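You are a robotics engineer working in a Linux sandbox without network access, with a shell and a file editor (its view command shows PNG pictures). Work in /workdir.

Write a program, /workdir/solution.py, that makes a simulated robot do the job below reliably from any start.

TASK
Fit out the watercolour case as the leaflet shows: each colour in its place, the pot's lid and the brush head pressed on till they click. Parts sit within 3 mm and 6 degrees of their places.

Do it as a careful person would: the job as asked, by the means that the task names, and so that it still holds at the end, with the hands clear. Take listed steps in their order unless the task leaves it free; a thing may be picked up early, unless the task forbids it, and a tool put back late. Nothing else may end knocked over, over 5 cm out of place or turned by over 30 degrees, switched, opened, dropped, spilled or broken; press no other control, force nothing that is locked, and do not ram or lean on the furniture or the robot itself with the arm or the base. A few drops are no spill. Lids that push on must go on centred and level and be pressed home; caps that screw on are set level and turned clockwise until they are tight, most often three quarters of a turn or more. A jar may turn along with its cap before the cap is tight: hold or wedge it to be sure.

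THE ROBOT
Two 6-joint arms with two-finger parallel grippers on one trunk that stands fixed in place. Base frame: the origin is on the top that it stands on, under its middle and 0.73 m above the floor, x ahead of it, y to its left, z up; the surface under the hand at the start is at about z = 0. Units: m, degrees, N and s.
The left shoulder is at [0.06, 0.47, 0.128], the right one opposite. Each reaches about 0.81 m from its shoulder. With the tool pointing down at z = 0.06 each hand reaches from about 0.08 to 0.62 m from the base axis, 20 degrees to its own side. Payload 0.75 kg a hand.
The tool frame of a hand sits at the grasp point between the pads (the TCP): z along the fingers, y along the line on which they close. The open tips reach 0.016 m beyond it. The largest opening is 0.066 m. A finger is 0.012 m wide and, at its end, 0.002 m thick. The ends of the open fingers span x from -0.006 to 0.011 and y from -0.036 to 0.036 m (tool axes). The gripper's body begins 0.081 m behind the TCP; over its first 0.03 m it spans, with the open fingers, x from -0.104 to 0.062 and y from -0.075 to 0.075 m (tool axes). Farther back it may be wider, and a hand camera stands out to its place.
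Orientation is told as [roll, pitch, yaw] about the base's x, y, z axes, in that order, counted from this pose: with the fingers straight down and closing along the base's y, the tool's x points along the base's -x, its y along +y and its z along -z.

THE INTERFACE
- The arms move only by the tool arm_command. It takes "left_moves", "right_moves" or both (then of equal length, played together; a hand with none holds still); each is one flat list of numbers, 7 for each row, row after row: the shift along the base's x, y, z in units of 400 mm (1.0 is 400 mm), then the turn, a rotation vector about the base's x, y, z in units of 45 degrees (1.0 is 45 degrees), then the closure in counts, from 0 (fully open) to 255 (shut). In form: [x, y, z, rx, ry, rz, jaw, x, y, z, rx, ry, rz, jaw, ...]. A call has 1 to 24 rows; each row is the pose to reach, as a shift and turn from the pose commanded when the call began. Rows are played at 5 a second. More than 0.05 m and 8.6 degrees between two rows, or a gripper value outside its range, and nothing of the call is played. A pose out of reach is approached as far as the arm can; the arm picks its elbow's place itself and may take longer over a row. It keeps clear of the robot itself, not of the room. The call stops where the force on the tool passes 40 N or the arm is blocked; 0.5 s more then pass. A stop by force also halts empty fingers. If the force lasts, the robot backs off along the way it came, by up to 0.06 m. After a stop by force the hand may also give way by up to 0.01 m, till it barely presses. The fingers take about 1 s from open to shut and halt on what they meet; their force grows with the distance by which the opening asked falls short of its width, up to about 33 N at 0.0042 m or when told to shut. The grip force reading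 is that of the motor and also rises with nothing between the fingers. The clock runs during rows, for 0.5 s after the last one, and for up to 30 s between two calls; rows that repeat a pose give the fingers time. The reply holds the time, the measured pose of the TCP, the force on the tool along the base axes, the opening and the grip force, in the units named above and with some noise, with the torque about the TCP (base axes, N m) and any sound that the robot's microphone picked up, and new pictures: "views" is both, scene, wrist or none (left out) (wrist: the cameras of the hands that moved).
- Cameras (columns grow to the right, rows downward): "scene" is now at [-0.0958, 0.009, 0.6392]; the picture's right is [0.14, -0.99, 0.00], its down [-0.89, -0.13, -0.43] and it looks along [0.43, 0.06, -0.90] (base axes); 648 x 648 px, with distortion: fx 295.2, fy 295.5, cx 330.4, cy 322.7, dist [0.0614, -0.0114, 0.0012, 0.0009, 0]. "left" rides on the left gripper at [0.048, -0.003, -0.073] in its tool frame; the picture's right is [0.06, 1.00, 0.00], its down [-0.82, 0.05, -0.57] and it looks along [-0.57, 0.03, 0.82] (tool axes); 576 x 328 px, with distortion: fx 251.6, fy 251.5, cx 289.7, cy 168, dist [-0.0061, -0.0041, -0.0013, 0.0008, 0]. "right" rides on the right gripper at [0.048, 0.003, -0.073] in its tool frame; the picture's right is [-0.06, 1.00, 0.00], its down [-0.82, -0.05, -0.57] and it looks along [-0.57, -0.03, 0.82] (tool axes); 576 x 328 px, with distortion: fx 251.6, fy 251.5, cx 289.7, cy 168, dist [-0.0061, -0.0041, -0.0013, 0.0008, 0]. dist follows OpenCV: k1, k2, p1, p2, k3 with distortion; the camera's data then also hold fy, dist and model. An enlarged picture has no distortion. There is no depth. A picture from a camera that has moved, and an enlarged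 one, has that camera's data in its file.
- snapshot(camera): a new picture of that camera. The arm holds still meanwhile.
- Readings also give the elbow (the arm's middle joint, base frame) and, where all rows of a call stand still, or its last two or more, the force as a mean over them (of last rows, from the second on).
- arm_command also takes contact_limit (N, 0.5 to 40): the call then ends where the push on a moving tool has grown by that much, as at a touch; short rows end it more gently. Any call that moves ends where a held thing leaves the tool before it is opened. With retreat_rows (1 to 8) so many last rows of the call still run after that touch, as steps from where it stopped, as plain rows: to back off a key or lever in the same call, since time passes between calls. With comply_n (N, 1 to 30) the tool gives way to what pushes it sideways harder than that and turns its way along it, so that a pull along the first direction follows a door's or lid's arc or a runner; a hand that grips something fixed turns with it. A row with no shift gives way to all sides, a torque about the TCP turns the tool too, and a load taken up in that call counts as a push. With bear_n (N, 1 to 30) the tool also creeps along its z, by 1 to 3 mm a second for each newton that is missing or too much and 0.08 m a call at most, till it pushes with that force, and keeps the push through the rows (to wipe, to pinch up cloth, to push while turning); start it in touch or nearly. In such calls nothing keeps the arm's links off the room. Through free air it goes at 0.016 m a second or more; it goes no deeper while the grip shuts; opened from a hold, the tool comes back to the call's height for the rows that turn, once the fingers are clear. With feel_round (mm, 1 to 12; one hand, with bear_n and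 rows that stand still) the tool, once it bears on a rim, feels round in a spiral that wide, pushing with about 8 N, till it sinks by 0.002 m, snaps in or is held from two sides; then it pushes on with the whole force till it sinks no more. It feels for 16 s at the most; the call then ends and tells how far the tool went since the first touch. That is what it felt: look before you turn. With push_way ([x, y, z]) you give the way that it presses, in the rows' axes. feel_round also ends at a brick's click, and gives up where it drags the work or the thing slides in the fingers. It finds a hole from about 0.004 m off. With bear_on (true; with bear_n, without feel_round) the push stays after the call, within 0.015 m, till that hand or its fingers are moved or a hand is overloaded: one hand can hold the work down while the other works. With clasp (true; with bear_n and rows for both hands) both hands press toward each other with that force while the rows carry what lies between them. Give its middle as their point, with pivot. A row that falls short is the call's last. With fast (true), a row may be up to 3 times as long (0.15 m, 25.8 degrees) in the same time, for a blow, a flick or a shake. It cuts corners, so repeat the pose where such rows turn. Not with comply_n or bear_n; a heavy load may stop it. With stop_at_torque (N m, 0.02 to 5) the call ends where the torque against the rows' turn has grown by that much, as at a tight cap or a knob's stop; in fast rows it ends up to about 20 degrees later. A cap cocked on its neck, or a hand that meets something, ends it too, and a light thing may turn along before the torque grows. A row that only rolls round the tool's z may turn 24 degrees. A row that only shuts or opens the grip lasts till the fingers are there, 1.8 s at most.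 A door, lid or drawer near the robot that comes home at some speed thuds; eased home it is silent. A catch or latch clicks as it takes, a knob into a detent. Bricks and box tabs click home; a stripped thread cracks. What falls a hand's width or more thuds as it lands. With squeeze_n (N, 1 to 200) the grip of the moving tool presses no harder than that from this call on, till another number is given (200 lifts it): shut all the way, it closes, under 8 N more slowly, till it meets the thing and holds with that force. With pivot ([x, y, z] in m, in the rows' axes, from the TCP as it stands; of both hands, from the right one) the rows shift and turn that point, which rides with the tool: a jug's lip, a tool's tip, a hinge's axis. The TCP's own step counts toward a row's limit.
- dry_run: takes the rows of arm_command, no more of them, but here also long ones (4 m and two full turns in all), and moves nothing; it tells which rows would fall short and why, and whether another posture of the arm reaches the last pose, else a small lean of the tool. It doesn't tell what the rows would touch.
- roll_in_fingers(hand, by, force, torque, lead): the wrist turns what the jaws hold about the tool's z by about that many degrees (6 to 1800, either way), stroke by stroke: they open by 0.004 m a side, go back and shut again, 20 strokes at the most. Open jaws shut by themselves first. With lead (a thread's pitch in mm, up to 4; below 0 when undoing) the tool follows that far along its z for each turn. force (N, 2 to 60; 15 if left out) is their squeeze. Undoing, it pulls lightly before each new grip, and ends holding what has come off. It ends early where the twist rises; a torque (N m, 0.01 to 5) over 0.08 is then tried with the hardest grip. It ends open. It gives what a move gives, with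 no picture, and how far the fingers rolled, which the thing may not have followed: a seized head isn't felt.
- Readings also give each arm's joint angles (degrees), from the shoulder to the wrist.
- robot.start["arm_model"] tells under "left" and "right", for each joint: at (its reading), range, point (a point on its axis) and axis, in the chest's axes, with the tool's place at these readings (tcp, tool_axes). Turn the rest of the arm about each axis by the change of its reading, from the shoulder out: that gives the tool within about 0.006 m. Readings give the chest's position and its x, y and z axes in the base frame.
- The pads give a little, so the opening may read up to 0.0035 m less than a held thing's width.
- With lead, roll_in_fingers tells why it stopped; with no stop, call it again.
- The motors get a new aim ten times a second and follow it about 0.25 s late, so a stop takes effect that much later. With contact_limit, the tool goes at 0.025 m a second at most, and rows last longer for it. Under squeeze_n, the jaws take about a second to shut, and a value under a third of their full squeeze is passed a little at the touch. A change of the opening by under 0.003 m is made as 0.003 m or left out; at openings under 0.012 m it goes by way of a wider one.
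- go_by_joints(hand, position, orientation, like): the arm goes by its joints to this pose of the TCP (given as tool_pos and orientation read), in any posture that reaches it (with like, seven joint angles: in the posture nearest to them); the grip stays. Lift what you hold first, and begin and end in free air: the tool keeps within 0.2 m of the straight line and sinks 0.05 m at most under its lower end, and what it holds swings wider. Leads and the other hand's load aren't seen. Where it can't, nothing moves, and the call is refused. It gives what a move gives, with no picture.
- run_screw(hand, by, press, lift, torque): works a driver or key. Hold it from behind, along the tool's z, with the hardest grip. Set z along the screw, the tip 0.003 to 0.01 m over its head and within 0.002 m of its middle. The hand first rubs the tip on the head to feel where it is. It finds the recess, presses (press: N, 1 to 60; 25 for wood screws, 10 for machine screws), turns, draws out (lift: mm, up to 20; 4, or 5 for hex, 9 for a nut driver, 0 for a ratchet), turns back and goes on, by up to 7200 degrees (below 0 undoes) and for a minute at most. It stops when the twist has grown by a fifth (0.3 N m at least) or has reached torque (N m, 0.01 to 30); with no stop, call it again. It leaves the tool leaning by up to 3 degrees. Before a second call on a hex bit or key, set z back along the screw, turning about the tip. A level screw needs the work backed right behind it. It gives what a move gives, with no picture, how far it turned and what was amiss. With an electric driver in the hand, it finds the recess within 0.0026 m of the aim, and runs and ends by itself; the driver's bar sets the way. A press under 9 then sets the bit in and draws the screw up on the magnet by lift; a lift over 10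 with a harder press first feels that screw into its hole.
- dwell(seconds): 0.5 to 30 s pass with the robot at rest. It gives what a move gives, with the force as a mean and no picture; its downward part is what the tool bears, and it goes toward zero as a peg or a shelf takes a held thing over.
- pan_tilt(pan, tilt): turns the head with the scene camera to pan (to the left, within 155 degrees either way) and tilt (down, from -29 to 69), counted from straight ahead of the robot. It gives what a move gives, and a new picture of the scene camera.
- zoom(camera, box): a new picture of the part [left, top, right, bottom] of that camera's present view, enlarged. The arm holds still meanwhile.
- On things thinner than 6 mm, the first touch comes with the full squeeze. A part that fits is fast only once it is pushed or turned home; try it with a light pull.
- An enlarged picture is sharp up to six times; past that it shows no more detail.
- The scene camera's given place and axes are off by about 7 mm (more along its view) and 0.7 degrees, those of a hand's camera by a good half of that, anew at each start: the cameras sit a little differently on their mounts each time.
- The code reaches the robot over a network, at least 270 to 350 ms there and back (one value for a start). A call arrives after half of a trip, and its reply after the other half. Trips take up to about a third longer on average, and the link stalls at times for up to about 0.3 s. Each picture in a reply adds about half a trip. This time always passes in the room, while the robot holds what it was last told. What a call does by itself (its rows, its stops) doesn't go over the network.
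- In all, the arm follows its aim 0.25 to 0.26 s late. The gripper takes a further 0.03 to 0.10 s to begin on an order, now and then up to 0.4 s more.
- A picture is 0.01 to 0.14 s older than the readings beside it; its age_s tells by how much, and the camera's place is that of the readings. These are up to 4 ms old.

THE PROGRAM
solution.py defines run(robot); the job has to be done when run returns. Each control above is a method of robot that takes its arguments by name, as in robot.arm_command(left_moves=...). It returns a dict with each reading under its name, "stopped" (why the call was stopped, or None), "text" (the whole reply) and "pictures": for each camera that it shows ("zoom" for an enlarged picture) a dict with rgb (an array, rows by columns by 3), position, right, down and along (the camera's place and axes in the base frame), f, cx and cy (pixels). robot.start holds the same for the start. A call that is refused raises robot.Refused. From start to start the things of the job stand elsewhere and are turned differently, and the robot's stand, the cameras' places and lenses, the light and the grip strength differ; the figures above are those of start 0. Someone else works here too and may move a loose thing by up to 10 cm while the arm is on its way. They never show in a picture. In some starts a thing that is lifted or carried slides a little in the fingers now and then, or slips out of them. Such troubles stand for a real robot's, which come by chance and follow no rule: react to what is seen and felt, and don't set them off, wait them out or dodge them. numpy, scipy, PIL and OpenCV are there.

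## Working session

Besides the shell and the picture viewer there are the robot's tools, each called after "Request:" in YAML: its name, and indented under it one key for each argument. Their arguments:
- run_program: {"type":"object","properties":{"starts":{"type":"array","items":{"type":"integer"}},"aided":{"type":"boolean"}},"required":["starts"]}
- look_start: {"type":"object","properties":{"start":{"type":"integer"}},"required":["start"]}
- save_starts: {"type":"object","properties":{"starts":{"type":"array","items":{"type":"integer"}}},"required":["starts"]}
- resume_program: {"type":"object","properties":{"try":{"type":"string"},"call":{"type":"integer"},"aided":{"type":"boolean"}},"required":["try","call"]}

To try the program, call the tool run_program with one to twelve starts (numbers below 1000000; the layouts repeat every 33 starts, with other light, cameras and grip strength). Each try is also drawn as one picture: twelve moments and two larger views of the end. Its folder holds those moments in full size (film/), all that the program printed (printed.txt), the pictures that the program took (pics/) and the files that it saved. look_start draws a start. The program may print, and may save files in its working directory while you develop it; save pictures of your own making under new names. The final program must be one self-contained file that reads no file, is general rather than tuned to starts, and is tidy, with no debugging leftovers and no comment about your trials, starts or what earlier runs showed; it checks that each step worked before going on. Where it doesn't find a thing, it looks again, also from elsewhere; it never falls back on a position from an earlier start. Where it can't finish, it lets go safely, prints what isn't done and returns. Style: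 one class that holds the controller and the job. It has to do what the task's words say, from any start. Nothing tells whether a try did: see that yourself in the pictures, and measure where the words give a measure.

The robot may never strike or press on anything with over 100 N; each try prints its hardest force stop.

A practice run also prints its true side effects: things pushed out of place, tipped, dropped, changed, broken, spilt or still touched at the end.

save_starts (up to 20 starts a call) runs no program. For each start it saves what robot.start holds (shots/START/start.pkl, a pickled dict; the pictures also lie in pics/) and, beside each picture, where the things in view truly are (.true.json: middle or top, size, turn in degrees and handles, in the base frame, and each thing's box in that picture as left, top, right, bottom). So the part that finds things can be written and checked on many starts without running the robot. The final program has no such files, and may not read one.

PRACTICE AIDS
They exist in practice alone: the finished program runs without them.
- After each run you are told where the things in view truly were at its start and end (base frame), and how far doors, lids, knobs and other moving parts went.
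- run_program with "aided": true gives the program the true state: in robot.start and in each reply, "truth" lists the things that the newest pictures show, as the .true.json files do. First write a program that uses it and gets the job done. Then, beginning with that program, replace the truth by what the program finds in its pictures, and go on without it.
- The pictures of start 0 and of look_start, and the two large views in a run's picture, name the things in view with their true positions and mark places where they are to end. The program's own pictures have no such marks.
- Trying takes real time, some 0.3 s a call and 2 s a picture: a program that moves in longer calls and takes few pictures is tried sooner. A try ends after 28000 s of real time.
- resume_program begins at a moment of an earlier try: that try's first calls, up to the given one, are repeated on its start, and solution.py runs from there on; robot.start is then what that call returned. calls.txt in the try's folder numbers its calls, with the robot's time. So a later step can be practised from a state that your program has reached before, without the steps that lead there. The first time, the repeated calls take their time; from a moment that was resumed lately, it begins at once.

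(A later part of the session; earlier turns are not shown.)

```bash
cd /workdir && cat src/d_gripper.py src/e_job.py
```

```text
# ---------------------------------------------------------------- the gripper
# The tool frame used here lies between the fingertips: z along the fingers, y across them.

TIPS = shift((4.4, 0, 16.1))
DOWN = np.diag([-1.0, 1, -1, 1])
FULL_OPENING = 66.0
TIME_LIMIT = 9000
STIFFNESS = 1000 * np.array([330, 330, 240, 60, 60, 60])
POSTURE = DEG * np.array([[-135, -95, 28, -125, 12, -166], [135, 62, 165, 125, 120, 166]])


def finger_corners(opening, depth):
    """Corners of both fingers' cross-sections this far behind the tips."""
    xs = -5 - 0.36 * min(depth, 55), 5 + 0.194 * depth
    ys = opening / 2 - 0.1 + 0.1 * depth, opening / 2 + 1.5 + 0.45 * min(depth, 65)
    return np.array([[[x, side * y, -depth] for x in xs for y in ys] for side in (1, -1)])


def finger_shape(opening):
    """The fingers' edges that the hand camera sees."""
    edges = []
    for tip, root in zip(finger_corners(opening, 0), finger_corners(opening, 28)):
        edges += [line(tip[0], tip[2], 6, (X, X))]
        edges += [line(tip[i], root[i], 12, (X, X)) for i in (0, 2, 3)]
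    return shape("fingers", (0, 0, 0), edges)


def gripper_points(opening):
    """Points on the fingers, the camera and the body, each with the room it needs (4th column)."""
    sections = np.vstack([finger_corners(opening, depth)
                          for depth in (0, 4, 8, 13, 19, 26, 35, 46, 60, 78)])
    points = np.vstack([
        sections.reshape(-1, 3), (sections[:, :2] + sections[:, 2:]).reshape(-1, 3) / 2,
        grid((30, 44, 58), (-22, 0, 22), [-87]),
        grid(np.linspace(-108, 58, 10), np.linspace(-75, 75, 9), [-97]),
        grid((-108, -25, 58), (-75, 0, 75), (-135, -180)), grid((-45, 45), (-45, 45), [-250])])
    return np.column_stack([points, np.minimum(-0.08 * points[:, 2], 12)])


def grasps(model):
    """Poses of the tool in a model's frame, with the width held and a cost for each.

    Tall things are best held with a lean that lets the hand camera see their side.
    """
    sides = [0] if model.is_round else np.flatnonzero(model.half < FULL_OPENING / 2 - 5)
    found, tallness = [], min(max(model.half[2] / model.half[0] - 0.5, 0) * 2, 4)
    for side, way, angle, short in grid(sides, (1, -1), np.arange(0, 360, 7.5), (0, 2)):
        across = way * np.eye(3)[int(side)]
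        towards = spin(turn(across, DEG * angle), -Z if side < 2 else X)
        axes = np.column_stack([np.cross(across, towards), across, towards])
        if way > 0 or not model.is_round:
            found.append((rigid(axes, model.grip * Z - short * towards), 2 * model.half[int(side)],
                          0.4 * short + 1.5 * (model is BLOCK and side == 0)
                          + tallness * np.clip(1 + axes[2, 0] / 0.37, 0, 1.5)))
    return SimpleNamespace(**dict(zip(("poses", "widths", "costs"), map(np.array, zip(*found)))))


def symmetries(model, step=15):
    return turn(Z, DEG * np.arange(0, 360, step if model.is_round else 180))


def nearest_twin(model, pose, like):
    """Of the poses in which a model looks the same as at pose, the one nearest to like."""
    twins = pose @ symmetries(model, 0.25)
    return twins[(twins * like)[:, :3, :3].sum((1, 2)).argmax()]


def solid(size, pose, is_round=False):
    """An obstacle."""
    return SimpleNamespace(shape=SimpleNamespace(half=np.array(size) / 2, is_round=is_round), pose=pose)


def clearance(poses, points, obstacles):
    """For each pose, the least room that its points have to spare (40 mm at the most)."""
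    room = np.full(len(poses), 40.0)
    world = carry(poses, points[:, :3]).astype(np.float32)
    low, high = world.min(1) - 52, world.max(1) + 52
    for obstacle in obstacles:
        place, half = obstacle.pose[:3, 3], obstacle.shape.half
        extent = np.abs(obstacle.pose[:3, :3]) @ half
        near = ((low < place + extent) & (high > place - extent)).all(1)
        local = np.abs((world[near] - place) @ obstacle.pose[:3, :3])
        if obstacle.shape.is_round:
            local, half = np.dstack([np.hypot(local[..., 0], local[..., 1]), local[..., 2]]), half[1:]
        beyond = local - half
        distance = np.sqrt((beyond.clip(0) ** 2).sum(2)) + np.minimum(beyond.max(2), 0)
        room[near] = np.minimum(room[near], (distance - points[:, 3]).min(1, initial=40))
    return room

class Job:
    """The robot's controller and the job."""

    def __init__(self, robot):
        self.robot, self.troubles = robot, (RuntimeError, ValueError, robot.Refused)
        self.clicks = self.time = 0
        self.arms = [self.make_arm(name) for name in ("left", "right")]
        self.lenses = dict(robot.start["pictures"])
        self.scene_pose = None
        self.casts = {}
        self.board = self.case = None
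        self.things, self.places, self.doubts = [], [], []
        self.grasps = {model.name: grasps(model) for model in PARTS}
        self.random = np.random.default_rng(0)

    # ------------------------------------------------------------ moving

    def make_arm(self, name):
        start = self.robot.start
        arm = SimpleNamespace(name=name, jaw=0, bias=np.zeros(6), offsets=np.zeros(6), base=np.eye(4),
                              drift=np.eye(4), held=None, grasp=None, parked=False, anchored=False,
                              links=arm_links(start["arm_model"][name], start["chest position"]))
        self.read(arm, start)
        arm.aim = arm.q
        arm.stated_mount = inverse(forward(arm.links, arm.q)) @ camera_pose(start["pictures"][name])
        arm.mount = inverse(TIPS) @ arm.stated_mount
        return arm

    def read(self, arm, reply):
        rotation = Rotation.from_euler("xyz", reply[arm.name + "_orientation"], degrees=True)
        pose = rigid(rotation.as_matrix(), 1000 * np.array(reply[arm.name + "_tool_pos"])) @ DOWN
        arm.q = backward(arm.links, pose)
        arm.opening = 1000 * reply[arm.name + "_width"]
        self.time = reply["t"]
        self.clicks += "snap" in str(reply.get("heard")) or "click" in str(reply.get("heard"))
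        arm.force = np.array(reply.get(arm.name + "_mean force", reply[arm.name + "_contact_force"]))

    def tool(self, arm, q=None):
        """Where the tool truly is, by the calibration, when the joints read q."""
        bare = forward(arm.links, (arm.q if q is None else q) + arm.offsets)
        return arm.drift @ arm.base @ bare @ TIPS

    def joints(self, arm, tool):
        bare = inverse(arm.drift @ arm.base) @ tool @ inverse(TIPS)
        return backward(arm.links, bare) - arm.offsets

    def play(self, arm, aims, **options):
        """Plays these joint aims as rows, in as many calls as needed."""
        for first in range(0, len(aims), 24):
            part = aims[first:first + 24]
            start = forward(arm.links, arm.aim)
            rows = [[*(gap(pose, start) / np.repeat([400, 45 * DEG], 3)), arm.jaw]
                    for pose in forward(arm.links, part)]
            reply = self.robot.arm_command(**{arm.name + "_moves": np.ravel(rows).tolist()},
                                           views="none", **options)
            self.read(arm, reply)
            arm.aim = part[-1]
            if reply["stopped"]:
                arm.aim, arm.anchored = arm.q + lead(arm.q, 0) + arm.bias, False
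                raise RuntimeError(reply["stopped"])

    def move(self, arm, path, pace=40, free=True):
        """Moves through these joint angles at pace mm a row; in free air, it learns the aims' bias."""
        path, aims = np.vstack([arm.q, path]), [arm.aim]
        for start, goal in zip(path, path[1:]):
            heading = np.sign(goal - start) * (np.abs(goal - start) > 1e-6)
            for q, share, step in ((start, 0.7, 40), (goal, 1, pace)):
                aim = q + lead(q, share * heading) + arm.bias
                poses = forward(arm.links, np.linspace(aims[-1], aim, 9))
                steps = np.array([gap(a, b) for a, b in zip(poses, poses[1:])]).reshape(8, 2, 3)
                count = int(8 * (np.linalg.norm(steps, axis=2) / [step, 8 * DEG]).max()) + 1
                aims += [*np.linspace(aims[-1], aim, count + 1)[1:]]
        self.play(arm, np.array([*aims[1:], aim]))
        if free and arm.anchored:
            arm.bias = arm.bias + 0.4 * np.clip(goal - arm.q, -DEG, DEG)
        elif free:
            arm.aim, arm.bias = arm.q + lead(arm.q, heading), np.zeros(6)
            arm.anchored = np.abs(goal - start).max() > 3 * DEG

    def slopes(self, arm, point):
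        """How a frame that rides on the tool moves (6 rows) with each joint (6 columns)."""
        here = self.tool(arm) @ point
        nearby = self.tool(arm, arm.q + 1e-4 * np.eye(6)) @ point
        return np.array([gap(near, here) for near in nearby]).T / 1e-4

    def reach(self, arm, pose, tolerance=1.0, pace=12, tries=10, upright=0.7):
        """Moves the tool straight to a pose, till it, or the foot of what it holds, is there.

        An error along the arc of the shoulder counts by the share upright.
        """
        levers, foot = (20, 20, 20), np.eye(4)
        if arm.held:
            model = arm.held.shape
            size, foot = model.half[:2].max(), inverse(arm.grasp) @ shift(-model.half[2] * Z)
            levers = max(size / 2, 8), max(size / 2, 8), 3 if model.is_round else 0.8 * size
        weights = np.diag([1, 1, upright, *levers])
        for _ in range(tries):
            start, slopes = self.tool(arm), self.slopes(arm, foot)
            weights[:2, 2] = -slopes[:2, 1] / slopes[2, 1]
            way, error = gap(pose, start), weights @ gap(pose @ foot, start @ foot)
            if np.linalg.norm(error) < tolerance:
                break
            if np.linalg.norm(error) < 2.5:
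                path = arm.q + thrifty_step(weights @ slopes, error)
            else:
                shares = np.linspace(0, 1, 2 + int(np.linalg.norm(way[:3]) / 40))[1:]
                path = self.joints(arm, np.array([nudged(start, share * way) for share in shares]))
            self.move(arm, path, pace)

    def swung(self, arm, q, rise):
        """Joint angles that raise the tool by the shoulder alone, which scatters least sideways."""
        lever = np.linalg.norm((self.tool(arm, q)[:3, 3] - arm.links.shoulder)[:2])
        return q - np.eye(6)[1] * rise / lever

    def grip(self, arm, opening, **options):
        arm.jaw = float(np.clip(255 * (1 - opening / FULL_OPENING), 0, 255))
        self.play(arm, np.array([arm.aim] * 2), **options)

    def raised(self, arm, pose, height):
        """Joint angles for a tool pose lifted to a height, and drawn in where that is out of reach."""
        pose = shift(max(height - pose[2, 3], 0) * Z) @ pose
        inward = unit((arm.links.shoulder - pose[:3, 3]) * [1, 1, 0])
        q = self.joints(arm, shift(np.outer(np.arange(0, 200, 4), inward)) @ pose)
        return q[np.argmax(q[:, 2] > POSTURE[0, 2] - 4 * DEG)]

    def travel(self, arm, goal):
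        """Takes the tool up, across and down to a pose, on the lowest way that is clear."""
        arm.drift, arm.parked = np.eye(4), False
        start, points = self.tool(arm), gripper_points(arm.opening)
        if arm.held:
            load = carry(inverse(arm.grasp), arm.held.shape.hull)
            points = np.vstack([points, np.column_stack([load, np.zeros(len(load))])])
        obstacles, routes = self.obstacles(arm.held), []
        for height in min(start[2, 3], goal[2, 3]) + np.arange(0, 240, 12):
            first, last = self.raised(arm, start, height), self.raised(arm, goal, height)
            halfway = self.tool(arm, (first + last) / 2)
            inward = unit(([300, 0.6 * arm.links.shoulder[1], 0] - halfway[:3, 3]) * [1, 1, 0])
            for detour in (0, 120):
                route = [first, self.raised(arm, shift(detour * inward) @ halfway, height), last]
                poses = self.tool(arm, np.linspace(route[:2], route[1:], 25).reshape(-1, 6))
                room = min(clearance(poses, points, obstacles).min(), 16)
                routes.append((height + 0.3 * detour - 40 * room, route))
            if min(routes, key=lambda entry: entry[0])[0] < height - 40 * 16:
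                break
        route = min(routes, key=lambda entry: entry[0])[1]
        path = [arm.q]
        for q in [*route, self.joints(arm, goal)]:
            if np.abs(q - path[-1]).max() > 0.05 * DEG:
                path.append(q)
        self.move(arm, path[1:] or path, 30 if arm.held else 45)

    def park(self, arm):
        """Takes the arm out of the scene camera's view."""
        side = np.sign(arm.links.shoulder[1])
        pose = shift(arm.links.shoulder + [230, 110 * side, 130]) @ turn(Z, 25 * DEG * side) @ DOWN
        if self.case:
            self.travel(arm, self.tool(arm, backward(arm.links, pose)))
        else:
            self.move(arm, backward(arm.links, pose))
        arm.parked = True

    def make_room(self, worker):
        """Parks every arm but the one that is to work."""
        for arm in self.arms:
            if arm is not worker and not arm.parked:
                self.park(arm)

    # ------------------------------------------------------------ looking

    def zoom(self, camera, pose, points):
        """An enlarged picture from the camera, which stands at pose, that takes in these points."""
        lens = self.lenses[camera]
        size = np.array(lens["rgb"].shape[1::-1])
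        local = carry(inverse(pose), points)
        local[:, 2] = np.maximum(local[:, 2], 0.5 * np.abs(local[:, :2]).max(1))
        matrix = np.array([[lens["f"], 0, lens["cx"]], [0, lens["f"], lens["cy"]], [0, 0, 1]])
        pixels = cv2.projectPoints(local, np.zeros(3), np.zeros(3), matrix,
                                   np.array(lens.get("dist", np.zeros(5))))[0][:, 0]
        low, high = np.clip(pixels.min(0), 0, size), np.clip(pixels.max(0), 0, size)
        half = size / 2 * max(((high - low) / size).max(), 1 / 6)
        middle = np.clip((low + high) / 2, half, size - half)
        box = np.r_[middle - half, middle + half].round().astype(int).tolist()
        return self.robot.zoom(camera=camera, box=box)["pictures"]["zoom"]

    def scene_view(self, centre, half):
        corners = centre + grid((-1, 1), (-1, 1), (-1, 1)) * half
        return make_view(self.zoom("scene", self.scene_pose, corners), self.scene_pose)

    def hand_view(self, arm, points):
        picture = self.zoom(arm.name, self.tool(arm) @ arm.mount, points)
        arm.q = backward(arm.links, camera_pose(picture) @ inverse(arm.stated_mount))
        view = make_view(picture, self.tool(arm) @ arm.mount)
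        sections = np.hstack([finger_corners(arm.opening, depth) for depth in (0, 70)])
        for finger in carry(self.tool(arm), sections):
            hull = cv2.convexHull(project(view, finger).round().astype(np.int32))
            cv2.fillConvexPoly(view.free, hull, 0)
        view.free, view.shade = cv2.erode(view.free, np.ones((9, 9), np.uint8)), 0.45
        return view

    def find_case(self):
        """Finds the case and its board, and calibrates the scene camera on them."""
        middle, level = np.array([380, 60, 26.0]), leeway((50, 50, 0.01), (0.01, 0.01, 10))
        for pan, tilt in ((8, 58), (0, 62), (16, 54)):
            self.scene_pose = camera_pose(self.robot.pan_tilt(pan=pan, tilt=tilt)["pictures"]["scene"])
            view = self.scene_view(middle, (220, 330, 0))
            poses = shift(middle) @ turn(Z, DEG * np.arange(-30, 31, 2))
            scores, shifts = search(view, CASE.edges, poses, shift(middle), 200, 2.5, count=64)
            best = np.unravel_index(scores.argmax(), scores.shape)
            case = SimpleNamespace(shape=CASE, pose=shift(shifts[best[1:]]) @ poses[best[0]])
            view = self.scene_view(case.pose[:3, 3], (170, 420, 0))
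            fit(view, [(case, level)], camera=leeway(10, 1), reaches=(5, 4, 3, 2))
            board = SimpleNamespace(shape=BOARD, pose=case.pose @ shift(-20 * Z))
            fit(view, [(case, level), (board, level)], camera=leeway(10, 1), reaches=(5, 4, 3, 2, 2))
            self.scene_pose = view.pose
            view = self.scene_view(case.pose[:3, 3], (105, 145, 12))
            fit(view, [(case, level)], camera=leeway(1, 0.05), reaches=(5, 4, 3, 2))
            if case.match > 0.45:
                self.case, self.board, self.scene_pose = case, board, view.pose
                self.things, self.places = [board, case], leaflet(case)
                return self.balance(view, "scene")
        raise RuntimeError("the case is not to be seen")

    def follow_case(self):
        """Measures the case anew, as it can slide in its cleats, and moves its contents along."""
        view, before = self.scene_view(self.case.pose[:3, 3], (115, 155, 12)), self.case.pose
        starts = [before, *matches(view, self.case, 15, grid([0], [0], range(-3, 4)), others=self.things)]
        starts = [shift((before - start)[2, 3] * Z) @ start for start in starts]
        fit_best(view, self.case, starts, [(self.case, leeway((5, 5, 0.01), (0.01, 0.01, 2)))], self.things)
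        if self.case.match < 0.35:
            self.case.pose = before
        for place in self.places:
            if place.thing:
                place.thing.pose = self.case.pose @ inverse(before) @ place.thing.pose
```

```bash
cd /workdir && cat src/f_detect.py src/g_plan.py src/h_calibrate.py
```

```text
    # ------------------------------------------------------------ finding parts

    def supports(self):
        return [self.board, self.case] + [place.thing for place in self.places
                                          if place.thing and place.shape is CARRIER]

    def ground(self, points, margin=0.0):
        """Height of the table, the board, the case or a fitted carrier under these points."""
        height = np.zeros(points.shape[:-1])
        for thing in self.supports():
            local = spin(inverse(thing.pose), points - thing.pose[:3, 3])
            over = (np.abs(local[..., :2]) < thing.shape.half[:2] + margin).all(-1)
            height[over] = thing.pose[2, 3] + thing.shape.half[2]
        return height

    def balance(self, view, camera):
        """Works out how white looks in a view, from the table, the board and the case."""
        eye, pixels = view.pose[:3, 3], grid(*[np.linspace(5, size - 5, 20) for size in view.free.shape[::-1]])
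        pixels = pixels[in_sight(view, pixels)]
        rays = spin(view.pose, np.column_stack([(pixels - view.centre) / view.f, np.ones(len(pixels))]))
        low, high = (eye + rays * (level - eye[2]) / rays[:, 2:] for level in (12, 39))
        height = np.where(self.ground(high) > 20, self.ground(high), self.ground(low))
        colours = np.array([np.ones(3), SLATE, WOOD, np.ones(3)])[np.digitize(height, (6, 20, 41))]
        ratios = sample(view.smooth, pixels) / colours + 1e-3
        cast = self.casts.setdefault(camera, np.median(ratios / ratios.mean(1, keepdims=True), 0))
        level = ratios.mean(1)
        plain = np.argsort((ratios / cast).std(1) / level)[:len(level) * 2 // 3]
        view.white = cast * np.percentile(level[plain], 70)
        rim = carry(self.board.pose, grid((-1, 1), (-1, 1), [1])[[0, 1, 3, 2, 0]] * BOARD.half)
        for a, b in zip(rim, rim[1:]):
            points = np.linspace(a, b, 80)
            points = points[(points - view.pose[:3, 3]) @ view.pose[:3, 2] > 40]
            cv2.polylines(view.free, [project(view, points).round().astype(np.int32)], False, 0, 6)
        return view

    def vacant_seats(self, model):
        return [self.seat(place) for place in self.places
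                if place.shape is model and place.base.thing and not place.thing]

    def settle(self, view, thing):
        """Slides a thing along its line of sight to where it rests best; returns the misfit."""
        place = thing.pose[:3, 3]
        ray = place - view.pose[:3, 3]
        hull = spin(thing.pose, thing.shape.hull)
        lows = np.arange(0, 96.0)
        places = place + np.outer((lows - hull[:, 2].min() - place[2]) / ray[2], ray)
        points = places[:, None] + hull
        sunk = (self.ground(points, -2) - points[..., 2]).max(1).clip(0)
        if lies_flat(thing.pose):
            misfit = sunk + (lows - self.ground(places, 1)).clip(0)
        else:
            clear = points[..., 2] - self.ground(points, 2)
            raised = hull[:, 2] > hull[:, 2].min() + 8
            misfit = sunk + clear.min(1).clip(0) + 0.6 * clear[:, raised].min(1).clip(0)
        for seat in self.vacant_seats(thing.shape):
            away = np.linalg.norm(places - seat[:3, 3], axis=1)
            misfit = np.where(away < 2, away / 10 - 0.2, misfit)
        thing.pose = rigid(thing.pose[:3, :3], places[np.argmin(misfit - 0.001 * lows)])
        return misfit.min()

    def candidates(self, view, model, centre, extent):
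        """Spots at which the picture may show this model, each with a merit and some rough poses."""
        cell = 3.0 if model is CARRIER else 2.0
        poses = attitudes(model, cell)
        upright = poses[:, 2, 2] > 0.999
        blocks = int(np.ceil(extent * max(model.half[2], 7) / view.pose[2, 3] / cell / 0.9))
        spots = []
        for offset in grid(*[(np.arange(blocks) * 2 + 1 - blocks) * extent / blocks] * 2):
            middle = np.r_[centre[:2] + offset, 8 + model.half[2]]
            scores, shifts = search(view, model.edges, shift(middle) @ poses, shift(middle),
                                    extent / blocks + cell, cell)
            scores[upright] *= 1.1
            best = scores.max(0)
            for i, j in np.argwhere((best == cv2.dilate(best, np.ones((7, 7)))) & (best > 0.36)):
                near = np.s_[max(i - 3, 0):i + 4, max(j - 3, 0):j + 4]
                local = scores[(slice(None), *near)].reshape(len(poses), -1)
                top = np.r_[np.argmax(local.max(1) * upright), np.argsort(-local.max(1))[:32]]
                rough = shift(middle + shifts[near].reshape(-1, 3)[local[top].argmax(1)]) @ poses[top]
                merit = local[top].max(1) * colour_fit(view, model, rough)
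                chosen = np.unique(np.r_[0, 1 + np.argsort(-merit[1:])[:5]])
                spots.append(SimpleNamespace(view=view, merit=merit.max(), place=rough[merit.argmax(), :3, 3],
                                             poses=rough[chosen[merit[chosen] > 0.7 * merit.max()]]))
        return [spot for spot in spots if spot.merit > 0.25]

    def examine(self, view, model, pose, others, extent=3):
        """Refines a rough pose, and rates (.score) how well the picture shows the model there."""
        thing = SimpleNamespace(shape=model, pose=pose, view=view, looks=0)
        scale = pixels_per_mm(view, pose[:3, 3])
        if lies_flat(pose):
            prior, turns = leeway((5, 5, 1), (0.7, 0.7, 10)), grid([0], [0], (-6, -3, 0, 3, 6))
        else:
            step = min(5, 100 / model.half.max())
            prior, turns = leeway((5, 5, 1.5), 10), step * grid(*[range(-2, 3)] * 3)
        self.settle(view, thing)
        thing.pose = matches(view, thing, extent, turns, others=others)[0]
        fit(view, [(thing, prior)], others, reaches=(round(1.5 + scale), 3, 2))
        misfit = self.settle(view, thing)
        fit(view, [(thing, prior)], others, reaches=(round(2.2 + scale / 3), 3, 2, 2))
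        thing.paints = paint_misfits(view, thing, others) if model is PAN else 0
        colour = colour_fit(view, model, thing.pose[None], others)[0]
        if model is PAN and thing.paints[-1] < 0.2 and self.ground(thing.pose[None, :3, 3])[0] > 41:
            colour *= 0.5  # a carrier's empty cell looks like a white pan
        thing.score = (thing.match * colour * min(1, thing.share + 0.3) - 0.03 * misfit
                       + 0.06 * (pose[2, 2] > 0.999) - 0.04 * (pose[2, 2] < -0.1))
        return thing

    def off_limits(self, place):
        """Whether a place belongs to the leaflet or to the neighbour's work."""
        x, y, _ = carry(inverse(self.case.pose), place[None])[0]
        return not -428 < y < 505 or (x > 195 and abs(y) < 235)

    def overlaps(self, view, place, things):
        """Whether, in a view, one of these things takes up a place."""
        eye, supports = view.pose[:3, 3], self.supports()
        loose = [thing for thing in things if all(thing is not support for support in supports)]
        return (covered(place[None] + 10 * unit(place - eye), eye, loose)[0]
                or any(np.linalg.norm(thing.pose[:3, 3] - place) < 10 for thing in loose))

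    def detect(self, spots, model, count, others):
        """The things of this model at these spots that don't overlap any other, the best first."""
        examined, kept = [], []
        for spot in sorted(spots, key=lambda spot: -spot.merit):
            sure = [thing for thing in examined if thing.score > model.sure]
            if len(examined) > 4 * count + 3 or (len(sure) >= count and len(examined) > count + 1):
                break
            if self.off_limits(spot.place) or self.overlaps(spot.view, spot.place, others + sure):
                continue
            thing = best_of(self.examine(spot.view, model, pose, others) for pose in spot.poses)
            variants = [] if lies_flat(thing.pose) else [levelled(thing.pose)]
            if model is CARRIER:
                variants += [thing.pose @ shift(way * CELL_PITCH * X) for way in (1, -1)]
            examined.append(best_of([thing] + [self.examine(spot.view, model, pose, others)
                                               for pose in variants]))
        for thing in sorted(examined, key=lambda thing: -thing.score):
            if thing.score > 0.3 and not self.overlaps(thing.view, thing.pose[:3, 3], others + kept):
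                kept.append(thing)
        return kept

    def missing(self, model):
        """How many things of this model are still to be found."""
        wanted = max(1, sum(place.shape is model for place in self.places))
        return wanted - sum(thing.shape is model for thing in self.things)

    def collect(self, tiles, extent):
        """Adds the missing things that these (view, centre) pairs show; returns the doubtful ones.

        A tipped thing is harder to see: it counts as found if it is likely from two sides.
        """
        doubtful = []
        for model in [model for model in PARTS if self.missing(model)]:
            spots = [spot for view, centre in tiles
                     for spot in self.candidates(view, model, centre, extent)]
            for thing in self.detect(spots, model, self.missing(model), self.things):
                twice = thing.pose[2, 2] < 0.99 and any(
                    other.shape is model and is_likely(other) and apart(other, thing) < 5
                    for other in self.doubts)
                if thing.score + 0.12 * twice > model.sure and self.missing(model):
                    self.things.append(thing)
                else:
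                    doubtful.append(thing)
        self.doubts += doubtful
        return sorted(doubtful, key=lambda thing: -thing.score)

    def view_from_side(self, point, distance):
        """Aims a hand camera at a point, from a side that the scene camera misses; returns its arm."""
        away, choices = unit((point - self.scene_pose[:3, 3]) * [1, 1, 0]), []
        for arm in self.arms:
            tools = self.viewpoints(arm, point, distance)
            sides = unit((tools @ arm.mount)[:, :3, 3] - point) @ away
            costs = self.strain(arm, tools) + 8 * np.abs(sides - 0.4) + self.random.uniform(0, 3, len(tools))
            choices += zip(costs, [arm] * len(tools), tools)
        _, arm, tool = min(choices, key=lambda choice: choice[0], default=(None,) * 3)
        if arm:
            self.make_room(arm)
            self.grip(arm, FULL_OPENING)
            self.travel(arm, tool)
        return arm

    def inspect(self, point, distance, follow_up=True):
        """Looks for the missing things around a point, and more closely at what is likely."""
        arm = self.view_from_side(point, distance)
        if arm:
            view = self.hand_view(arm, point + 0.45 * distance * grid((-1, 1), (-1, 1), [0]))
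            for doubt in self.collect([(self.balance(view, arm.name), point)], 0.35 * distance)[:2]:
                if follow_up and is_likely(doubt) and self.missing(doubt.shape):
                    self.inspect(doubt.pose[:3, 3], 0.8 * distance, False)

    def survey(self):
        """Finds the loose parts with the scene camera; the hands' cameras settle what is doubtful."""
        self.make_room(None)
        self.follow_case()
        earlier, self.doubts = self.loose(), []
        self.things = [self.board, self.case] + [place.thing for place in self.places if place.thing]
        centres = carry(self.case.pose, grid((-135, 135), (-300, -30, 240, 430), [-11]))
        tiles = [(self.balance(self.scene_view(centre, (165, 165, 0)), "scene"), centre) for centre in centres]
        doubtful = self.collect(tiles, 135)
        for hint in earlier + doubtful[:12]:
            point = hint.pose[:3, 3]
            taken = any(apart(thing, hint) < 12 for thing in self.things)
            if hint.shape is not STAND and self.missing(hint.shape) and not taken:
                self.inspect(point, 260 if hint.shape is CARRIER else 190)

    def look_around(self, place):
        """Searches the whole work area with the hands' cameras for the part that belongs in a place."""
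        spots = grid((-190, -60, 60, 180), np.arange(460, -400, -120), [-11])
        spots[:, :2] += self.random.uniform(-25, 25, 2)
        side = 1 if place.shape is PAN else -1
        for point in carry(self.case.pose, spots[np.argsort(-side * spots[:, 1], kind="stable")]):
            self.inspect(point, 240)
            if self.choose(place):
                return
        raise RuntimeError("the %s is not to be found" % place.name)

    # ------------------------------------------------------------ planning

    def obstacles(self, *ignored):
        """The parts and what stands fixed: table, cleats, leaflet, wall, neighbour, robot."""
        foot = self.case.pose @ shift(-self.case.pose[2, 3] * Z)
        fixed = [solid((3000, 3000, 100), shift(-50 * Z)),
                 solid((210, 40, 44), foot), solid((40, 292, 44), foot),
                 solid((12, 425, 400), foot @ shift((195, 12, 0)) @ turn(Y, 30 * DEG) @ shift(200 * Z)),
                 solid((100, 3000, 2000), foot @ shift(415 * X)),
                 solid((330, 600, 24), foot @ shift(-725 * Y)),
                 solid((290, 600, 150), foot @ shift(-755 * Y)),
                 solid((130, 130, 1400), np.eye(4), True)]
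        for arm in self.arms:
            base = shift(arm.links.shoulder * [1, 1, 0])
            fixed += [solid((216, 216, 24), base, True), solid((160, 160, 340), base, True)]
        return fixed + [thing for thing in self.things if all(thing is not i for i in ignored)]

    def strain(self, arm, tools):
        """A cost of the arm's posture at each tool pose; infinite out of reach."""
        q = self.joints(arm, tools)
        slack = np.minimum(q - POSTURE[0], POSTURE[1] - q) / DEG
        lean = angle_between(tools[..., :3, 2], -Z) / DEG
        cost = np.exp(-slack.clip(0) / 12) @ [1, 1, 5, 1, 2, 1] + (lean / 25) ** 2
        return np.where((slack.min(-1) > 0) & (lean < 65), cost, np.inf)

    def grasp_costs(self, arm, model, pose, obstacles, wanted=True):
        """For each grasp of a model at this pose, its least cost and the tool pose that has it."""
        options = self.grasps[model.name]
        tools = pose @ symmetries(model)[:, None] @ options.poses
        cost = np.where(wanted & (tools[..., 2, 2] < -0.4), options.costs, np.inf)
        for lift in (0, 30):
            open_ = np.isfinite(cost)
            if open_.any():
                cost[open_] += self.strain(arm, shift(lift * Z) @ tools[open_]) / 2
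        for width in np.unique(options.widths):
            open_ = np.isfinite(cost) & (options.widths == width)
            if open_.any():
                room = clearance(tools[open_], gripper_points(width + 8), obstacles)
                cost[open_] += np.where(room > 0.3, 3 / (room.clip(0) + 0.5), np.inf)
        return cost.min(0), tools[cost.argmin(0), np.arange(cost.shape[1])]

    def resting_poses(self, thing, near, count=200):
        """Free places where a thing can be put down, level, on the way to a point."""
        model, poses = thing.shape, []
        obstacles = [obstacle for obstacle in self.obstacles(thing, self.board)[1:]]
        hull = np.pad(model.hull, ((0, 0), (0, 1)))
        faces = [Z] if thing.pose[2, 2] > 0.4 else [Z, Z, X, Y][:3 if model.is_round else 4]
        for _ in range(12 * count):
            pose = turn(Z, self.random.uniform(0, 2 * np.pi)) @ levelled(np.eye(4), faces[len(poses) % len(faces)])
            pose[:2, 3] = self.case.pose[:2, 3] + self.random.uniform((-230, -380), (140, 380))
            points = carry(pose, model.hull)
            ground = np.r_[self.ground(points, 6), self.ground(points, -6)]
            if np.ptp(ground) < 1 and ground[0] < 20:
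                pose[2, 3] = ground[0] - points[:, 2].min()
                poses.append(pose)
        poses = np.array(poses)
        room = clearance(poses, hull, obstacles)
        detour = sum(np.linalg.norm(poses[:, :3, 3] - end, axis=1) for end in (thing.pose[:3, 3], near))
        cost = np.where(room > 10, detour / 250 + 20 / room.clip(1), np.inf)
        best = [i for i in np.argsort(cost)[:count] if np.isfinite(cost[i])]
        return poses[best], cost[best]

    def plan(self, thing, seat=None, variety=0):
        """The next transfer that brings a thing to its seat, or just aside: arm, grasp and goal.

        Random costs of up to variety lead to other grasps than those that have failed.
        """
        model, obstacles, plans = thing.shape, self.obstacles(thing), []
        picks = ends = [self.grasp_costs(arm, model, thing.pose, obstacles) for arm in self.arms]
        whims = variety * self.random.random((2, len(picks[0][0]))) ** 0.3

        def consider(side, puts, extra, final):
            cost = picks[side][0] + puts[0] + extra + whims[side]
            best = cost.argmin()
            grasp = inverse(thing.pose) @ picks[side][1][best]
            plans.append(SimpleNamespace(
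                cost=cost[best], arm=self.arms[side], grasp=grasp, final=final,
                width=self.grasps[model.name].widths[best], goal=puts[1][best] @ inverse(grasp)))

        if seat is not None:
            ends = [self.grasp_costs(arm, model, seat, obstacles) for arm in self.arms]
            for side in (0, 1):
                consider(side, ends[side], 0, True)
        if all(plan.cost > 10 - variety / 2 for plan in plans):
            for pose, detour in zip(*self.resting_poses(thing, (thing.pose if seat is None else seat)[:3, 3])):
                puts = [self.grasp_costs(arm, model, pose, obstacles,
                                         np.isfinite(np.minimum(pick[0], end[0])))
                        for arm, pick, end in zip(self.arms, picks, ends)]
                onward = min(25 + 10 * (1 - pose[2, 2]),
                             *[(put[0] + end[0]).min() for put, end in zip(puts, ends)])
                for side in (0, 1):
                    consider(side, puts[side], 2 + detour + onward, False)
        best = min(plans, key=lambda plan: plan.cost)
        return best if np.isfinite(best.cost) else None

    def plan_rest(self, arm):
        """A free spot nearby where the arm can put down what it holds."""
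        poses, costs = self.resting_poses(arm.held, arm.held.pose[:3, 3])
        tools = poses @ arm.grasp
        room = clearance(tools, gripper_points(arm.opening + 9), self.obstacles(arm.held))
        return poses[np.argmin(costs + self.strain(arm, tools).clip(0, 99) + 30 * (1 - room).clip(0))]

    # ------------------------------------------------------------ calibrating

    def viewpoints(self, arm, target, distance):
        """Tool poses from which the hand camera looks down on a point, the easiest first."""
        tools = all_pairs(turn(Z, DEG * np.arange(0, 360, 20)) @ DOWN, turn(Y, DEG * np.arange(-30, 31, 15)))
        in_view = carry(tools @ arm.mount, distance * unit(np.array([[0, -0.3, 1.0]])))[:, 0]
        tools = shift(target - in_view) @ tools
        cost = self.strain(arm, tools)
        cost[clearance(tools, gripper_points(FULL_OPENING), self.obstacles()) < 25] = np.inf
        return tools[[i for i in np.argsort(cost) if np.isfinite(cost[i])]]

    def calibrate_mount(self, arm):
        """Finds how the hand camera sits relative to the fingertips."""
        corners = grid([0], (-45, 45), (30, -25))
        view = self.hand_view(arm, carry(self.tool(arm), corners))
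        view.pose, view.free[:] = arm.mount, 1
        fingers = SimpleNamespace(shape=finger_shape(arm.opening), pose=np.eye(4))
        fingers.pose = matches(view, fingers, 9, depths=np.arange(-12, 13, 2))[0]
        fit(view, [(fingers, leeway(4, 0.3))], reaches=(6, 5, 4, 3, 2, 2))
        arm.mount = inverse(fingers.pose) @ arm.mount
        return fingers.match

    def calibrate(self, arm):
        """Fits the arm's joint offsets and base to sightings of the case from unlike postures."""
        targets = carry(self.case.pose, grid((-50, 50), (-70, 70), [11]))
        tools = np.vstack([self.viewpoints(arm, target, distance)[:14]
                           for target in targets for distance in (215, 260)])
        postures, sightings = self.joints(arm, tools) * [3, 2, 2, 1, 1, 0.7], []
        novelty = -self.strain(arm, tools)

        def misfits(x):
            arm.offsets, arm.base = x[:6], nudged(shift(arm.links.shoulder), x[6:]) @ shift(-arm.links.shoulder)
            errors = [gap(self.tool(arm, q), tool) * np.repeat([1, 200], 3) for q, tool in sightings]
            return np.r_[np.ravel(errors), x / np.repeat([3 * DEG, 12, 1.2 * DEG], (6, 3, 3))]

        x = np.zeros(12)
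            chosen = novelty.argmax()
            distances = np.linalg.norm(postures - postures[chosen], axis=1)
            novelty = np.minimum(novelty, distances) if tried else distances
            self.travel(arm, tools[chosen])
            if not tried:
                self.calibrate_mount(arm)
            view = self.hand_view(arm, carry(self.case.pose, CASE.hull))
            seen = SimpleNamespace(shape=CASE, pose=self.case.pose)
            rough = len(sightings) < 3
            doubt = 1 if rough else 0.35
            seen.pose = matches(view, seen, 45 * doubt, doubt * grid(*[(-3, 0, 3)] * 2, range(-8, 9, 2)),
                                doubt * np.arange(-14, 15, 7))[0]
            fit(view, [(seen, leeway(15, 5))], reaches=(8, 6, 5, 4, 3, 2, 2))
            if seen.match > 0.45:
                view.pose = self.case.pose @ inverse(seen.pose) @ view.pose
                self.balance(view, arm.name)
                sightings.append((arm.q, view.pose @ inverse(arm.mount)))
                x = least_squares(misfits, x, loss="soft_l1", x_scale="jac").x
                misfits(x)
            if len(sightings) == 7:
                return
        raise RuntimeError("the %s hand's camera doesn't show the case" % arm.name)
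```

```bash
cd /workdir && cat src/i_handle.py src/j_run.py src/z_run.py
```

```text
    # ------------------------------------------------------------ handling

    def look_at(self, arm, *boxes):
        """A hand view of some (model, pose, margin) boxes."""
        corners = [carry(pose, grid((-1, 1), (-1, 1), (-1, 1)) * (model.half + [margin, margin, 0]))
                   for model, pose, margin in boxes]
        return self.balance(self.hand_view(arm, np.vstack(corners)), arm.name)

    def refind(self, arm, thing):
        """Measures a loose thing with the hand camera, near where it was last seen."""
        model, others = thing.shape, [other for other in self.things if other is not thing]
        view = self.look_at(arm, (model, thing.pose, 22))
        poses = [thing.pose]
        if model is CARRIER:
            poses += [thing.pose @ shift(way * CELL_PITCH * X) for way in (1, -1)]
        seen = best_of(self.examine(view, model, pose, others, 10) for pose in poses)
        if seen.score < model.sure + 0.1 or not lies_flat(seen.pose):
            spots = self.candidates(view, model, thing.pose[:3, 3], 20)
            seen = best_of([seen, self.examine(view, model, levelled(seen.pose), others),
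                            *self.detect(spots, model, 1, others)])
        thing.score = seen.score
        if not is_likely(seen):
            raise RuntimeError("the %s is not where it was" % model.name)
        thing.pose = nearest_twin(model, seen.pose, thing.pose)
        thing.paints = thing.paints + seen.paints

    def approach(self, thing, plan):
        """Brings the hand before a thing and looks at it; tells whether the plan still holds."""
        arm, before = plan.arm, thing.pose
        tool, obstacles = thing.pose @ plan.grasp, self.obstacles(thing)
        opening = next((opening for opening in np.minimum(plan.width + np.array([18, 13]), FULL_OPENING)
                        if clearance(tool[None], gripper_points(opening), obstacles) > 2), plan.width + 8)
        self.make_room(arm)
        self.grip(arm, opening)
        back = (60 if thing.shape is CARRIER else 32) + self.standing_out(thing.shape, plan.grasp)
        self.travel(arm, tool @ shift(-back * Z))
        self.refind(arm, thing)
        shifted, turned = np.linalg.norm(gap(thing.pose, before).reshape(2, 3), axis=1)
        thing.looks += 1
        return shifted < 6 and turned < 6 * DEG * thing.looks

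    def standing_out(self, model, grasp):
        """How far a gripped thing reaches up between the fingers."""
        points = carry(inverse(grasp), model.hull)
        return -points[np.abs(points[:, 0]) < 14, 2].min()

    def take(self, thing, plan):
        """Grips a thing and lifts it."""
        arm, tool = plan.arm, thing.pose @ plan.grasp
        self.reach(arm, tool @ shift(-(5 + self.standing_out(thing.shape, plan.grasp)) * Z), 1.3)
        self.reach(arm, tool, 1.0, 6, 4)
        self.move(arm, arm.q)
        self.grip(arm, 0, squeeze_n=thing.shape.squeeze)
        off = gap(inverse(self.tool(arm)) @ thing.pose, inverse(plan.grasp))
        arm.grasp = inverse(nudged(inverse(plan.grasp), off * [1, 0, 1, 0, 1, 0]))
        arm.held, arm.width, thing.looks = thing, plan.width, 0
        if not plan.width - 7 < arm.opening < plan.width + 2.5:
            raise RuntimeError("the fingers closed to %.0f mm on the %s" % (arm.opening, thing.shape.name))
        self.reach(arm, shift(30 * Z) @ self.tool(arm), 5, 10)

    def measure_grasp(self, arm):
        """Finds how the held thing sits between the fingers."""
        thing = arm.held
        view = self.look_at(arm, (thing.shape, self.tool(arm) @ inverse(arm.grasp), 12))
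        tool = self.tool(arm)
        before = thing.pose = tool @ inverse(arm.grasp)
        for extent, roll, pitch, depth in ((8, 2, 15, 6), (3, 1.5, 5, 3)):
            turns = spin(tool, grid((-roll, 0, roll), np.linspace(-pitch, pitch, 9), [0]))
            starts = [*matches(view, thing, extent, turns, np.linspace(-depth, depth, 5), count=3),
                      *shift(spin(tool, grid((-1.5, 1.5), [0], (-1.5, 1.5)))) @ thing.pose, thing.pose]
            fit_best(view, thing, starts, [(thing, leeway((1.5, 0.5, 1), (0.7, 3, 0.7), tool))])
            if thing.match > 0.55 and np.linalg.norm((thing.pose - before)[:3, 3]) < 2:
                break
        if thing.match < 0.3:
            raise RuntimeError("the %s is not seen in the hand" % thing.shape.name)
        thing.pose = nearest_twin(thing.shape, thing.pose, before)
        arm.grasp = inverse(thing.pose) @ tool

    def register(self, arm, place):
        """Corrects the arm's calibration, for the moment, on what the hand camera shows around a place."""
        base = place.base.thing
        view = self.look_at(arm, (place.shape, self.seat(place), 45))
        if arm.held:
            arm.held.pose = self.tool(arm) @ inverse(arm.grasp)
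        priors = [(self.case, None)]
        if base is not self.case:
            base.pose = self.seat(place.base)
            priors.append((base, leeway((0.8, 0.8, 0.3), (0.2, 0.2, 0.5) if base.shape is CARRIER else 1)))
        latest, starts = view.pose, [view.pose]
        for thing, _ in priors:
            found = matches(view, thing, 9, grid([0], [0], (-1, 0, 1)), (-4, -2, 0, 2, 4), self.things, 3)
            starts += [*(thing.pose @ inverse(found) @ latest)]
        view.pose = inverse(arm.drift) @ latest
        fit_best(view, view, starts, priors, self.things, leeway((3, 3, 1.2), (0.25, 0.25, 0.7)))
        arm.drift = view.pose @ inverse(latest) @ arm.drift

    def seat(self, place):
        return place.base.thing.pose @ place.seat

    def lower(self, arm, goal, height):
        """Lowers the held thing, as far as it goes, to a height above a pose; returns its height."""
        self.move(arm, self.joints(arm, shift(height * Z) @ goal @ arm.grasp), 2.5, free=False)
        return self.height(arm, goal)

    def height(self, arm, goal):
        return (self.tool(arm) @ inverse(arm.grasp) - goal)[2, 3]

    def pushing_aim(self, arm, goal, force):
        """Joint aims under which the soft arm pushes the held thing straight down toward a pose."""
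        q = self.joints(arm, shift(self.height(arm, goal) * Z) @ goal @ arm.grasp)
        give = -self.slopes(arm, inverse(arm.grasp))[2] / STIFFNESS
        return q + lead(q, np.array([0, 0.9, 0.9, 0, 0, 0])) + arm.bias + force * give

    def press(self, arm, goal, clicks):
        """Presses the held thing home, harder by steps, till one more click has been heard."""
        for force in range(6, 48, 4):
            if self.clicks > clicks or arm.force[2] > 33:
                break
            if self.height(arm, goal) < -4:
                raise RuntimeError("the %s has missed its seat" % arm.held.shape.name)
            self.play(arm, np.linspace(arm.aim, self.pushing_aim(arm, goal, force), 3)[[1, 2, 2]])

    def let_go(self, arm):
        thing, width = arm.held, max(arm.opening, arm.width)
        self.move(arm, arm.q, free=False)
        thing.pose, arm.held = self.tool(arm) @ inverse(arm.grasp), None
        self.grip(arm, width + 8)
        back = self.standing_out(thing.shape, arm.grasp)
        self.reach(arm, self.tool(arm) @ shift(-(back + 6) * Z), 3, 8, 2)
        self.reach(arm, self.tool(arm) @ shift(-30 * Z), 5, 20, 2)

    def put_down(self, arm, goal):
        """Sets the held thing down on a free spot."""
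        self.travel(arm, shift(18 * Z) @ goal @ arm.grasp)
        self.measure_grasp(arm)
        self.reach(arm, shift(6 * Z) @ goal @ arm.grasp, 1.5)
        for height in (-3, -6, -9):
            if self.lower(arm, goal, height) > height + 2:
                break
        thing = arm.held
        self.let_go(arm)
        thing.pose = shift((goal - thing.pose)[2, 3] * Z) @ thing.pose

    def aim_at(self, arm, place, goal):
        """Looks at the held thing and at its place; returns the pose that it is to have there."""
        self.measure_grasp(arm)
        self.register(arm, place)
        goal = nearest_twin(place.shape, self.seat(place), goal)
        tool = (goal @ arm.grasp)[None]
        room = clearance(tool, gripper_points(arm.width + 6), self.obstacles(arm.held))
        if room[0] < -2 or np.isinf(self.strain(arm, tool)[0]):
            raise RuntimeError("the %s sits badly in the hand" % place.name)
        return goal

    def plunge(self, arm, goal, place):
        """Lines the held thing up over the rim of its seat and dips it in by the shoulder."""
        if self.height(arm, goal) < place.depth + 1.5:
            self.move(arm, self.swung(arm, arm.q, place.depth + 4.5 - self.height(arm, goal)), 2.5, free=False)
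        rim = self.joints(arm, shift(place.depth * Z) @ goal @ arm.grasp)
        above = np.clip(self.height(arm, goal) - place.depth, 2.5, 4.5)
        self.reach(arm, self.tool(arm, self.swung(arm, rim, above)), 0.4 + 0.2 * place.play, tries=6, upright=0.25)
        self.move(arm, self.swung(arm, arm.q, place.depth - 4 - self.height(arm, goal)), 2.5, free=False)

    def rub(self, arm, goal, radius, centre):
        """Slides the held thing round on the rim, by the wrist alone, so that it can drop in.

        Returns the centre for the next round, which makes up for where this one has ended.
        """
        model = arm.held.shape
        foot = shift(-model.half[2] * Z)
        radii = radius + np.r_[-1.2, np.linspace(-0.7, 0, 16), -radius * np.array([0.3, 0.6, 1])]
        angles = np.arange(len(radii)) * np.pi / 4
        spiral = centre + turn(Z, angles)[:, :2, 0] * radii[:, None]
        aims = np.tile(self.pushing_aim(arm, goal, 3.5), (len(radii), 1))
        aims[:, 3:5] += spiral @ np.linalg.inv(self.slopes(arm, inverse(arm.grasp) @ foot)[:2, 3:5]).T
        aims[:, 5] += (model is CARRIER) * 0.4 * DEG * radii * np.sin(1.5 * angles)
        self.play(arm, aims)
        astray = ((self.tool(arm) @ inverse(arm.grasp) - goal) @ foot)[:2, 3]
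        return np.clip(centre - 0.7 * astray, -2.5, 2.5)

    def has_entered(self, arm, goal, place):
        return self.height(arm, goal) < place.depth - (2.7 if place.shape is CARRIER else 2)

    def put_in(self, arm, goal, place):
        """Puts the held thing into its place, by what the hand camera shows of both."""
        self.travel(arm, shift((place.depth + 20) * Z) @ goal @ arm.grasp)
        goal = self.aim_at(arm, place, goal)
        self.reach(arm, shift((place.depth + 6) * Z) @ goal @ arm.grasp, 1.5)
        clicks, correction, centre = self.clicks, np.zeros(3), np.zeros(2)
        for attempt in range(8):
            goal = shift(correction) @ self.aim_at(arm, place, goal)
            if not self.has_entered(arm, goal, place):
                self.plunge(arm, goal, place)
            if not self.has_entered(arm, goal, place):
                sight = (self.tool(arm) @ arm.mount - goal)[:3, 3] - (place.depth - place.shape.half[2]) * Z
                step = 0.7 * np.clip(self.height(arm, goal) - place.depth + 0.2, -1, 2) * sight / sight[2]
                correction, goal = correction + step, shift(step) @ goal
            for radius in (2.2, 3, 3.8, 4.6)[:attempt + 3]:
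                if not self.has_entered(arm, goal, place):
                    centre = self.rub(arm, goal, radius, centre)
            if self.has_entered(arm, goal, place):
                break
        else:
            raise RuntimeError("the %s doesn't go in" % place.name)
        for height in np.arange(place.depth - 7, -5, -4):
            if self.height(arm, goal) < 0.8 or self.lower(arm, goal, height) > height + 4:
                break
        if place.snaps:
            self.press(arm, goal, clicks)
        place.clicked = self.clicks > clicks
        self.let_go(arm)

    def sits(self, view, thing, place):
        """Measures a thing near a place, and tells whether it sits in it."""
        expected, others = thing.pose, self.things
        seat = nearest_twin(thing.shape, self.seat(place), expected)
        starts = [*matches(view, thing, 5, others=others, count=2), expected, seat]
        fit_best(view, thing, starts, [(thing, leeway((2, 2, 1), (1.5, 1.5, 3)))], others)
        if thing.match < 0.35:
            thing.pose = expected
            return False
        if place.shape is PAN:
            misfits = paint_misfits(view, thing, others)
            thing.paints = thing.paints + misfits
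            if misfits[place.paint] > 1.5 or thing.paints[place.paint] > thing.paints[:-1].min() + 1.5:
                return False
        off = gap(nearest_twin(thing.shape, thing.pose, seat), seat) / (1 + place.snaps)
        if np.linalg.norm(off[:2]) > 2.2 or off[2] > 2 or np.linalg.norm(off[3:]) > 4 * DEG:
            return False
        thing.pose = self.seat(place)
        return True

    def check(self, arm, thing, place):
        """Looks whether a thing sits in its place, and notes the place as filled or vacant."""
        self.register(arm, place)
        view = self.look_at(arm, (thing.shape, self.seat(place), 15))
        done = self.sits(view, thing, place) and (place.clicked or not place.snaps)
        place.thing = thing if done else None
        return done

    # ------------------------------------------------------------ the job

    def loose(self):
        """The parts that are not in their places."""
        settled = [self.board, self.case] + [place.thing for place in self.places]
        return [thing for thing in self.things
                if thing.shape is not STAND and all(thing is not other for other in settled)]

    def choose(self, place):
        """The loose thing that belongs in a place, if it has been found."""
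        loose = [thing for thing in self.loose() if thing.shape is place.shape]
        if place.shape is not PAN or not loose:
            seat = self.seat(place)
            return min(loose, key=lambda thing: np.linalg.norm((thing.pose - seat)[:3, 3]), default=None)
        vacant = [other.paint for other in self.places if other.shape is PAN and not other.thing]
        misfits = np.array([thing.paints[vacant] for thing in loose])
        for row, column in zip(*linear_sum_assignment(misfits)):
            rivals = np.sum(misfits[row] < misfits[row, column] + 1) - 1
            if vacant[column] == place.paint and (len(loose) == len(vacant) or not rivals):
                return loose[row]
        return None

    def nearest_to(self, thing, pose, room):
        """The loose thing that comes nearest to this one at a pose, if it leaves less than room."""
        hull = np.pad(thing.shape.hull, ((0, 0), (0, 1)))
        near = [(clearance(pose[None], hull, [other])[0], other)
                for other in self.loose() if other is not thing]
        least, other = min(near, key=lambda entry: entry[0], default=(room, None))
        return other if least < room else None

    def advance(self, place):
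        """Makes one transfer: of the part that belongs in a place, or of one that is in its way."""
        if not self.choose(place):
            self.look_around(place)
        thing, seat = self.choose(place), self.seat(place)
        variety = np.clip(place.tries - 2, 0, 6)
        place.tries += 1
        plan = self.plan(thing, seat, variety)
        blocker = self.nearest_to(thing, seat, 1 if plan else 25)
        if not plan and not blocker:
            blocker = self.nearest_to(thing, thing.pose, 25)
        if blocker:
            thing, plan = blocker, self.plan(blocker, None, variety)
        if not plan:
            raise RuntimeError("the fingers can't get at the %s" % place.name)
        if not self.approach(thing, plan) or not blocker and self.choose(place) is not thing:
            return
        if not blocker and np.linalg.norm((thing.pose - seat)[:3, 3]) < 6:
            if self.check(plan.arm, thing, place):
                return
        self.take(thing, plan)
        if plan.final:
            self.put_in(plan.arm, plan.goal, place)
            self.check(plan.arm, thing, place)
        else:
            self.put_down(plan.arm, plan.goal)

    def free_hand(self, arm, gently=True):
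        """Gets a hand clear after a step went wrong, and sets down what it still holds."""
        self.play(arm, np.array([arm.aim] * 4))
        if arm.held and arm.opening > arm.width - 7:
            if gently:
                self.reach(arm, shift(25 * Z) @ self.tool(arm), 5, 8, 2)
                arm.held.pose = self.tool(arm) @ inverse(arm.grasp)
                self.put_down(arm, self.plan_rest(arm))
            else:
                self.let_go(arm)
        arm.held = None
        self.grip(arm, min(arm.opening + 9, FULL_OPENING))
        self.reach(arm, shift(40 * Z) @ self.tool(arm), 5, 8, 2)

    def recover(self):
        """Frees the hands, and looks at everything anew."""
        for attempt in range(5):
            try:
                for arm in self.arms:
                    if not arm.parked:
                        self.free_hand(arm, gently=attempt < 3)
                return self.survey()
            except self.troubles as trouble:
                self.note(trouble)
        raise RuntimeError("the hands can't get clear")

    def fill(self, place):
        """Makes a few transfers toward filling a place."""
        for _ in range(4):
            if place.base.thing and not place.thing and self.time < TIME_LIMIT:
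                try:
                    self.advance(place)
                except self.troubles as trouble:
                    self.note(trouble)
                    return self.recover()

    def check_closely(self, place):
        """Takes a hand camera to a filled place to check it anew."""
        place.thing.pose = self.seat(place)
        arm = self.view_from_side(place.thing.pose[:3, 3], 150)
        if arm:
            self.check(arm, place.thing, place)

    def review(self):
        """Looks over the case, first with the scene camera, and reopens the places that are wrong."""
        self.make_room(None)
        self.follow_case()
        filled = [place for place in self.places if place.thing]
        doubted = []
        for place in [place for place in filled if all(other.base is not place for other in filled)]:
            view = self.scene_view(self.seat(place)[:3, 3], place.shape.half.max() + 12)
            if not self.sits(self.balance(view, "scene"), place.thing, place):
                doubted.append(place)
        for place in doubted:
            self.check_closely(place)
        self.make_room(None)
        return all(place.thing for place in self.places)

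    def note(self, trouble):
        print("Trying again:", trouble)

    def prepare(self):
        self.make_room(None)
        self.find_case()
        for arm in self.arms:
            self.calibrate(arm)
            self.park(arm)
        self.survey()

    def run(self):
        try:
            self.prepare()
            for _ in range(3):
                for model in CARRIER, PAN, DISH, BLOCK, POT, LID, HANDLE, HEAD:
                    for place in 4 * [place for place in self.places if place.shape is model]:
                        self.fill(place)
                if self.review():
                    return print("The case is fitted out.")
        except self.troubles as trouble:
            print("Giving up:", trouble)
        print("Not done:", ", ".join(place.name for place in self.places if not place.thing) or "anything")

def run(robot):
    Job(robot).run()
```

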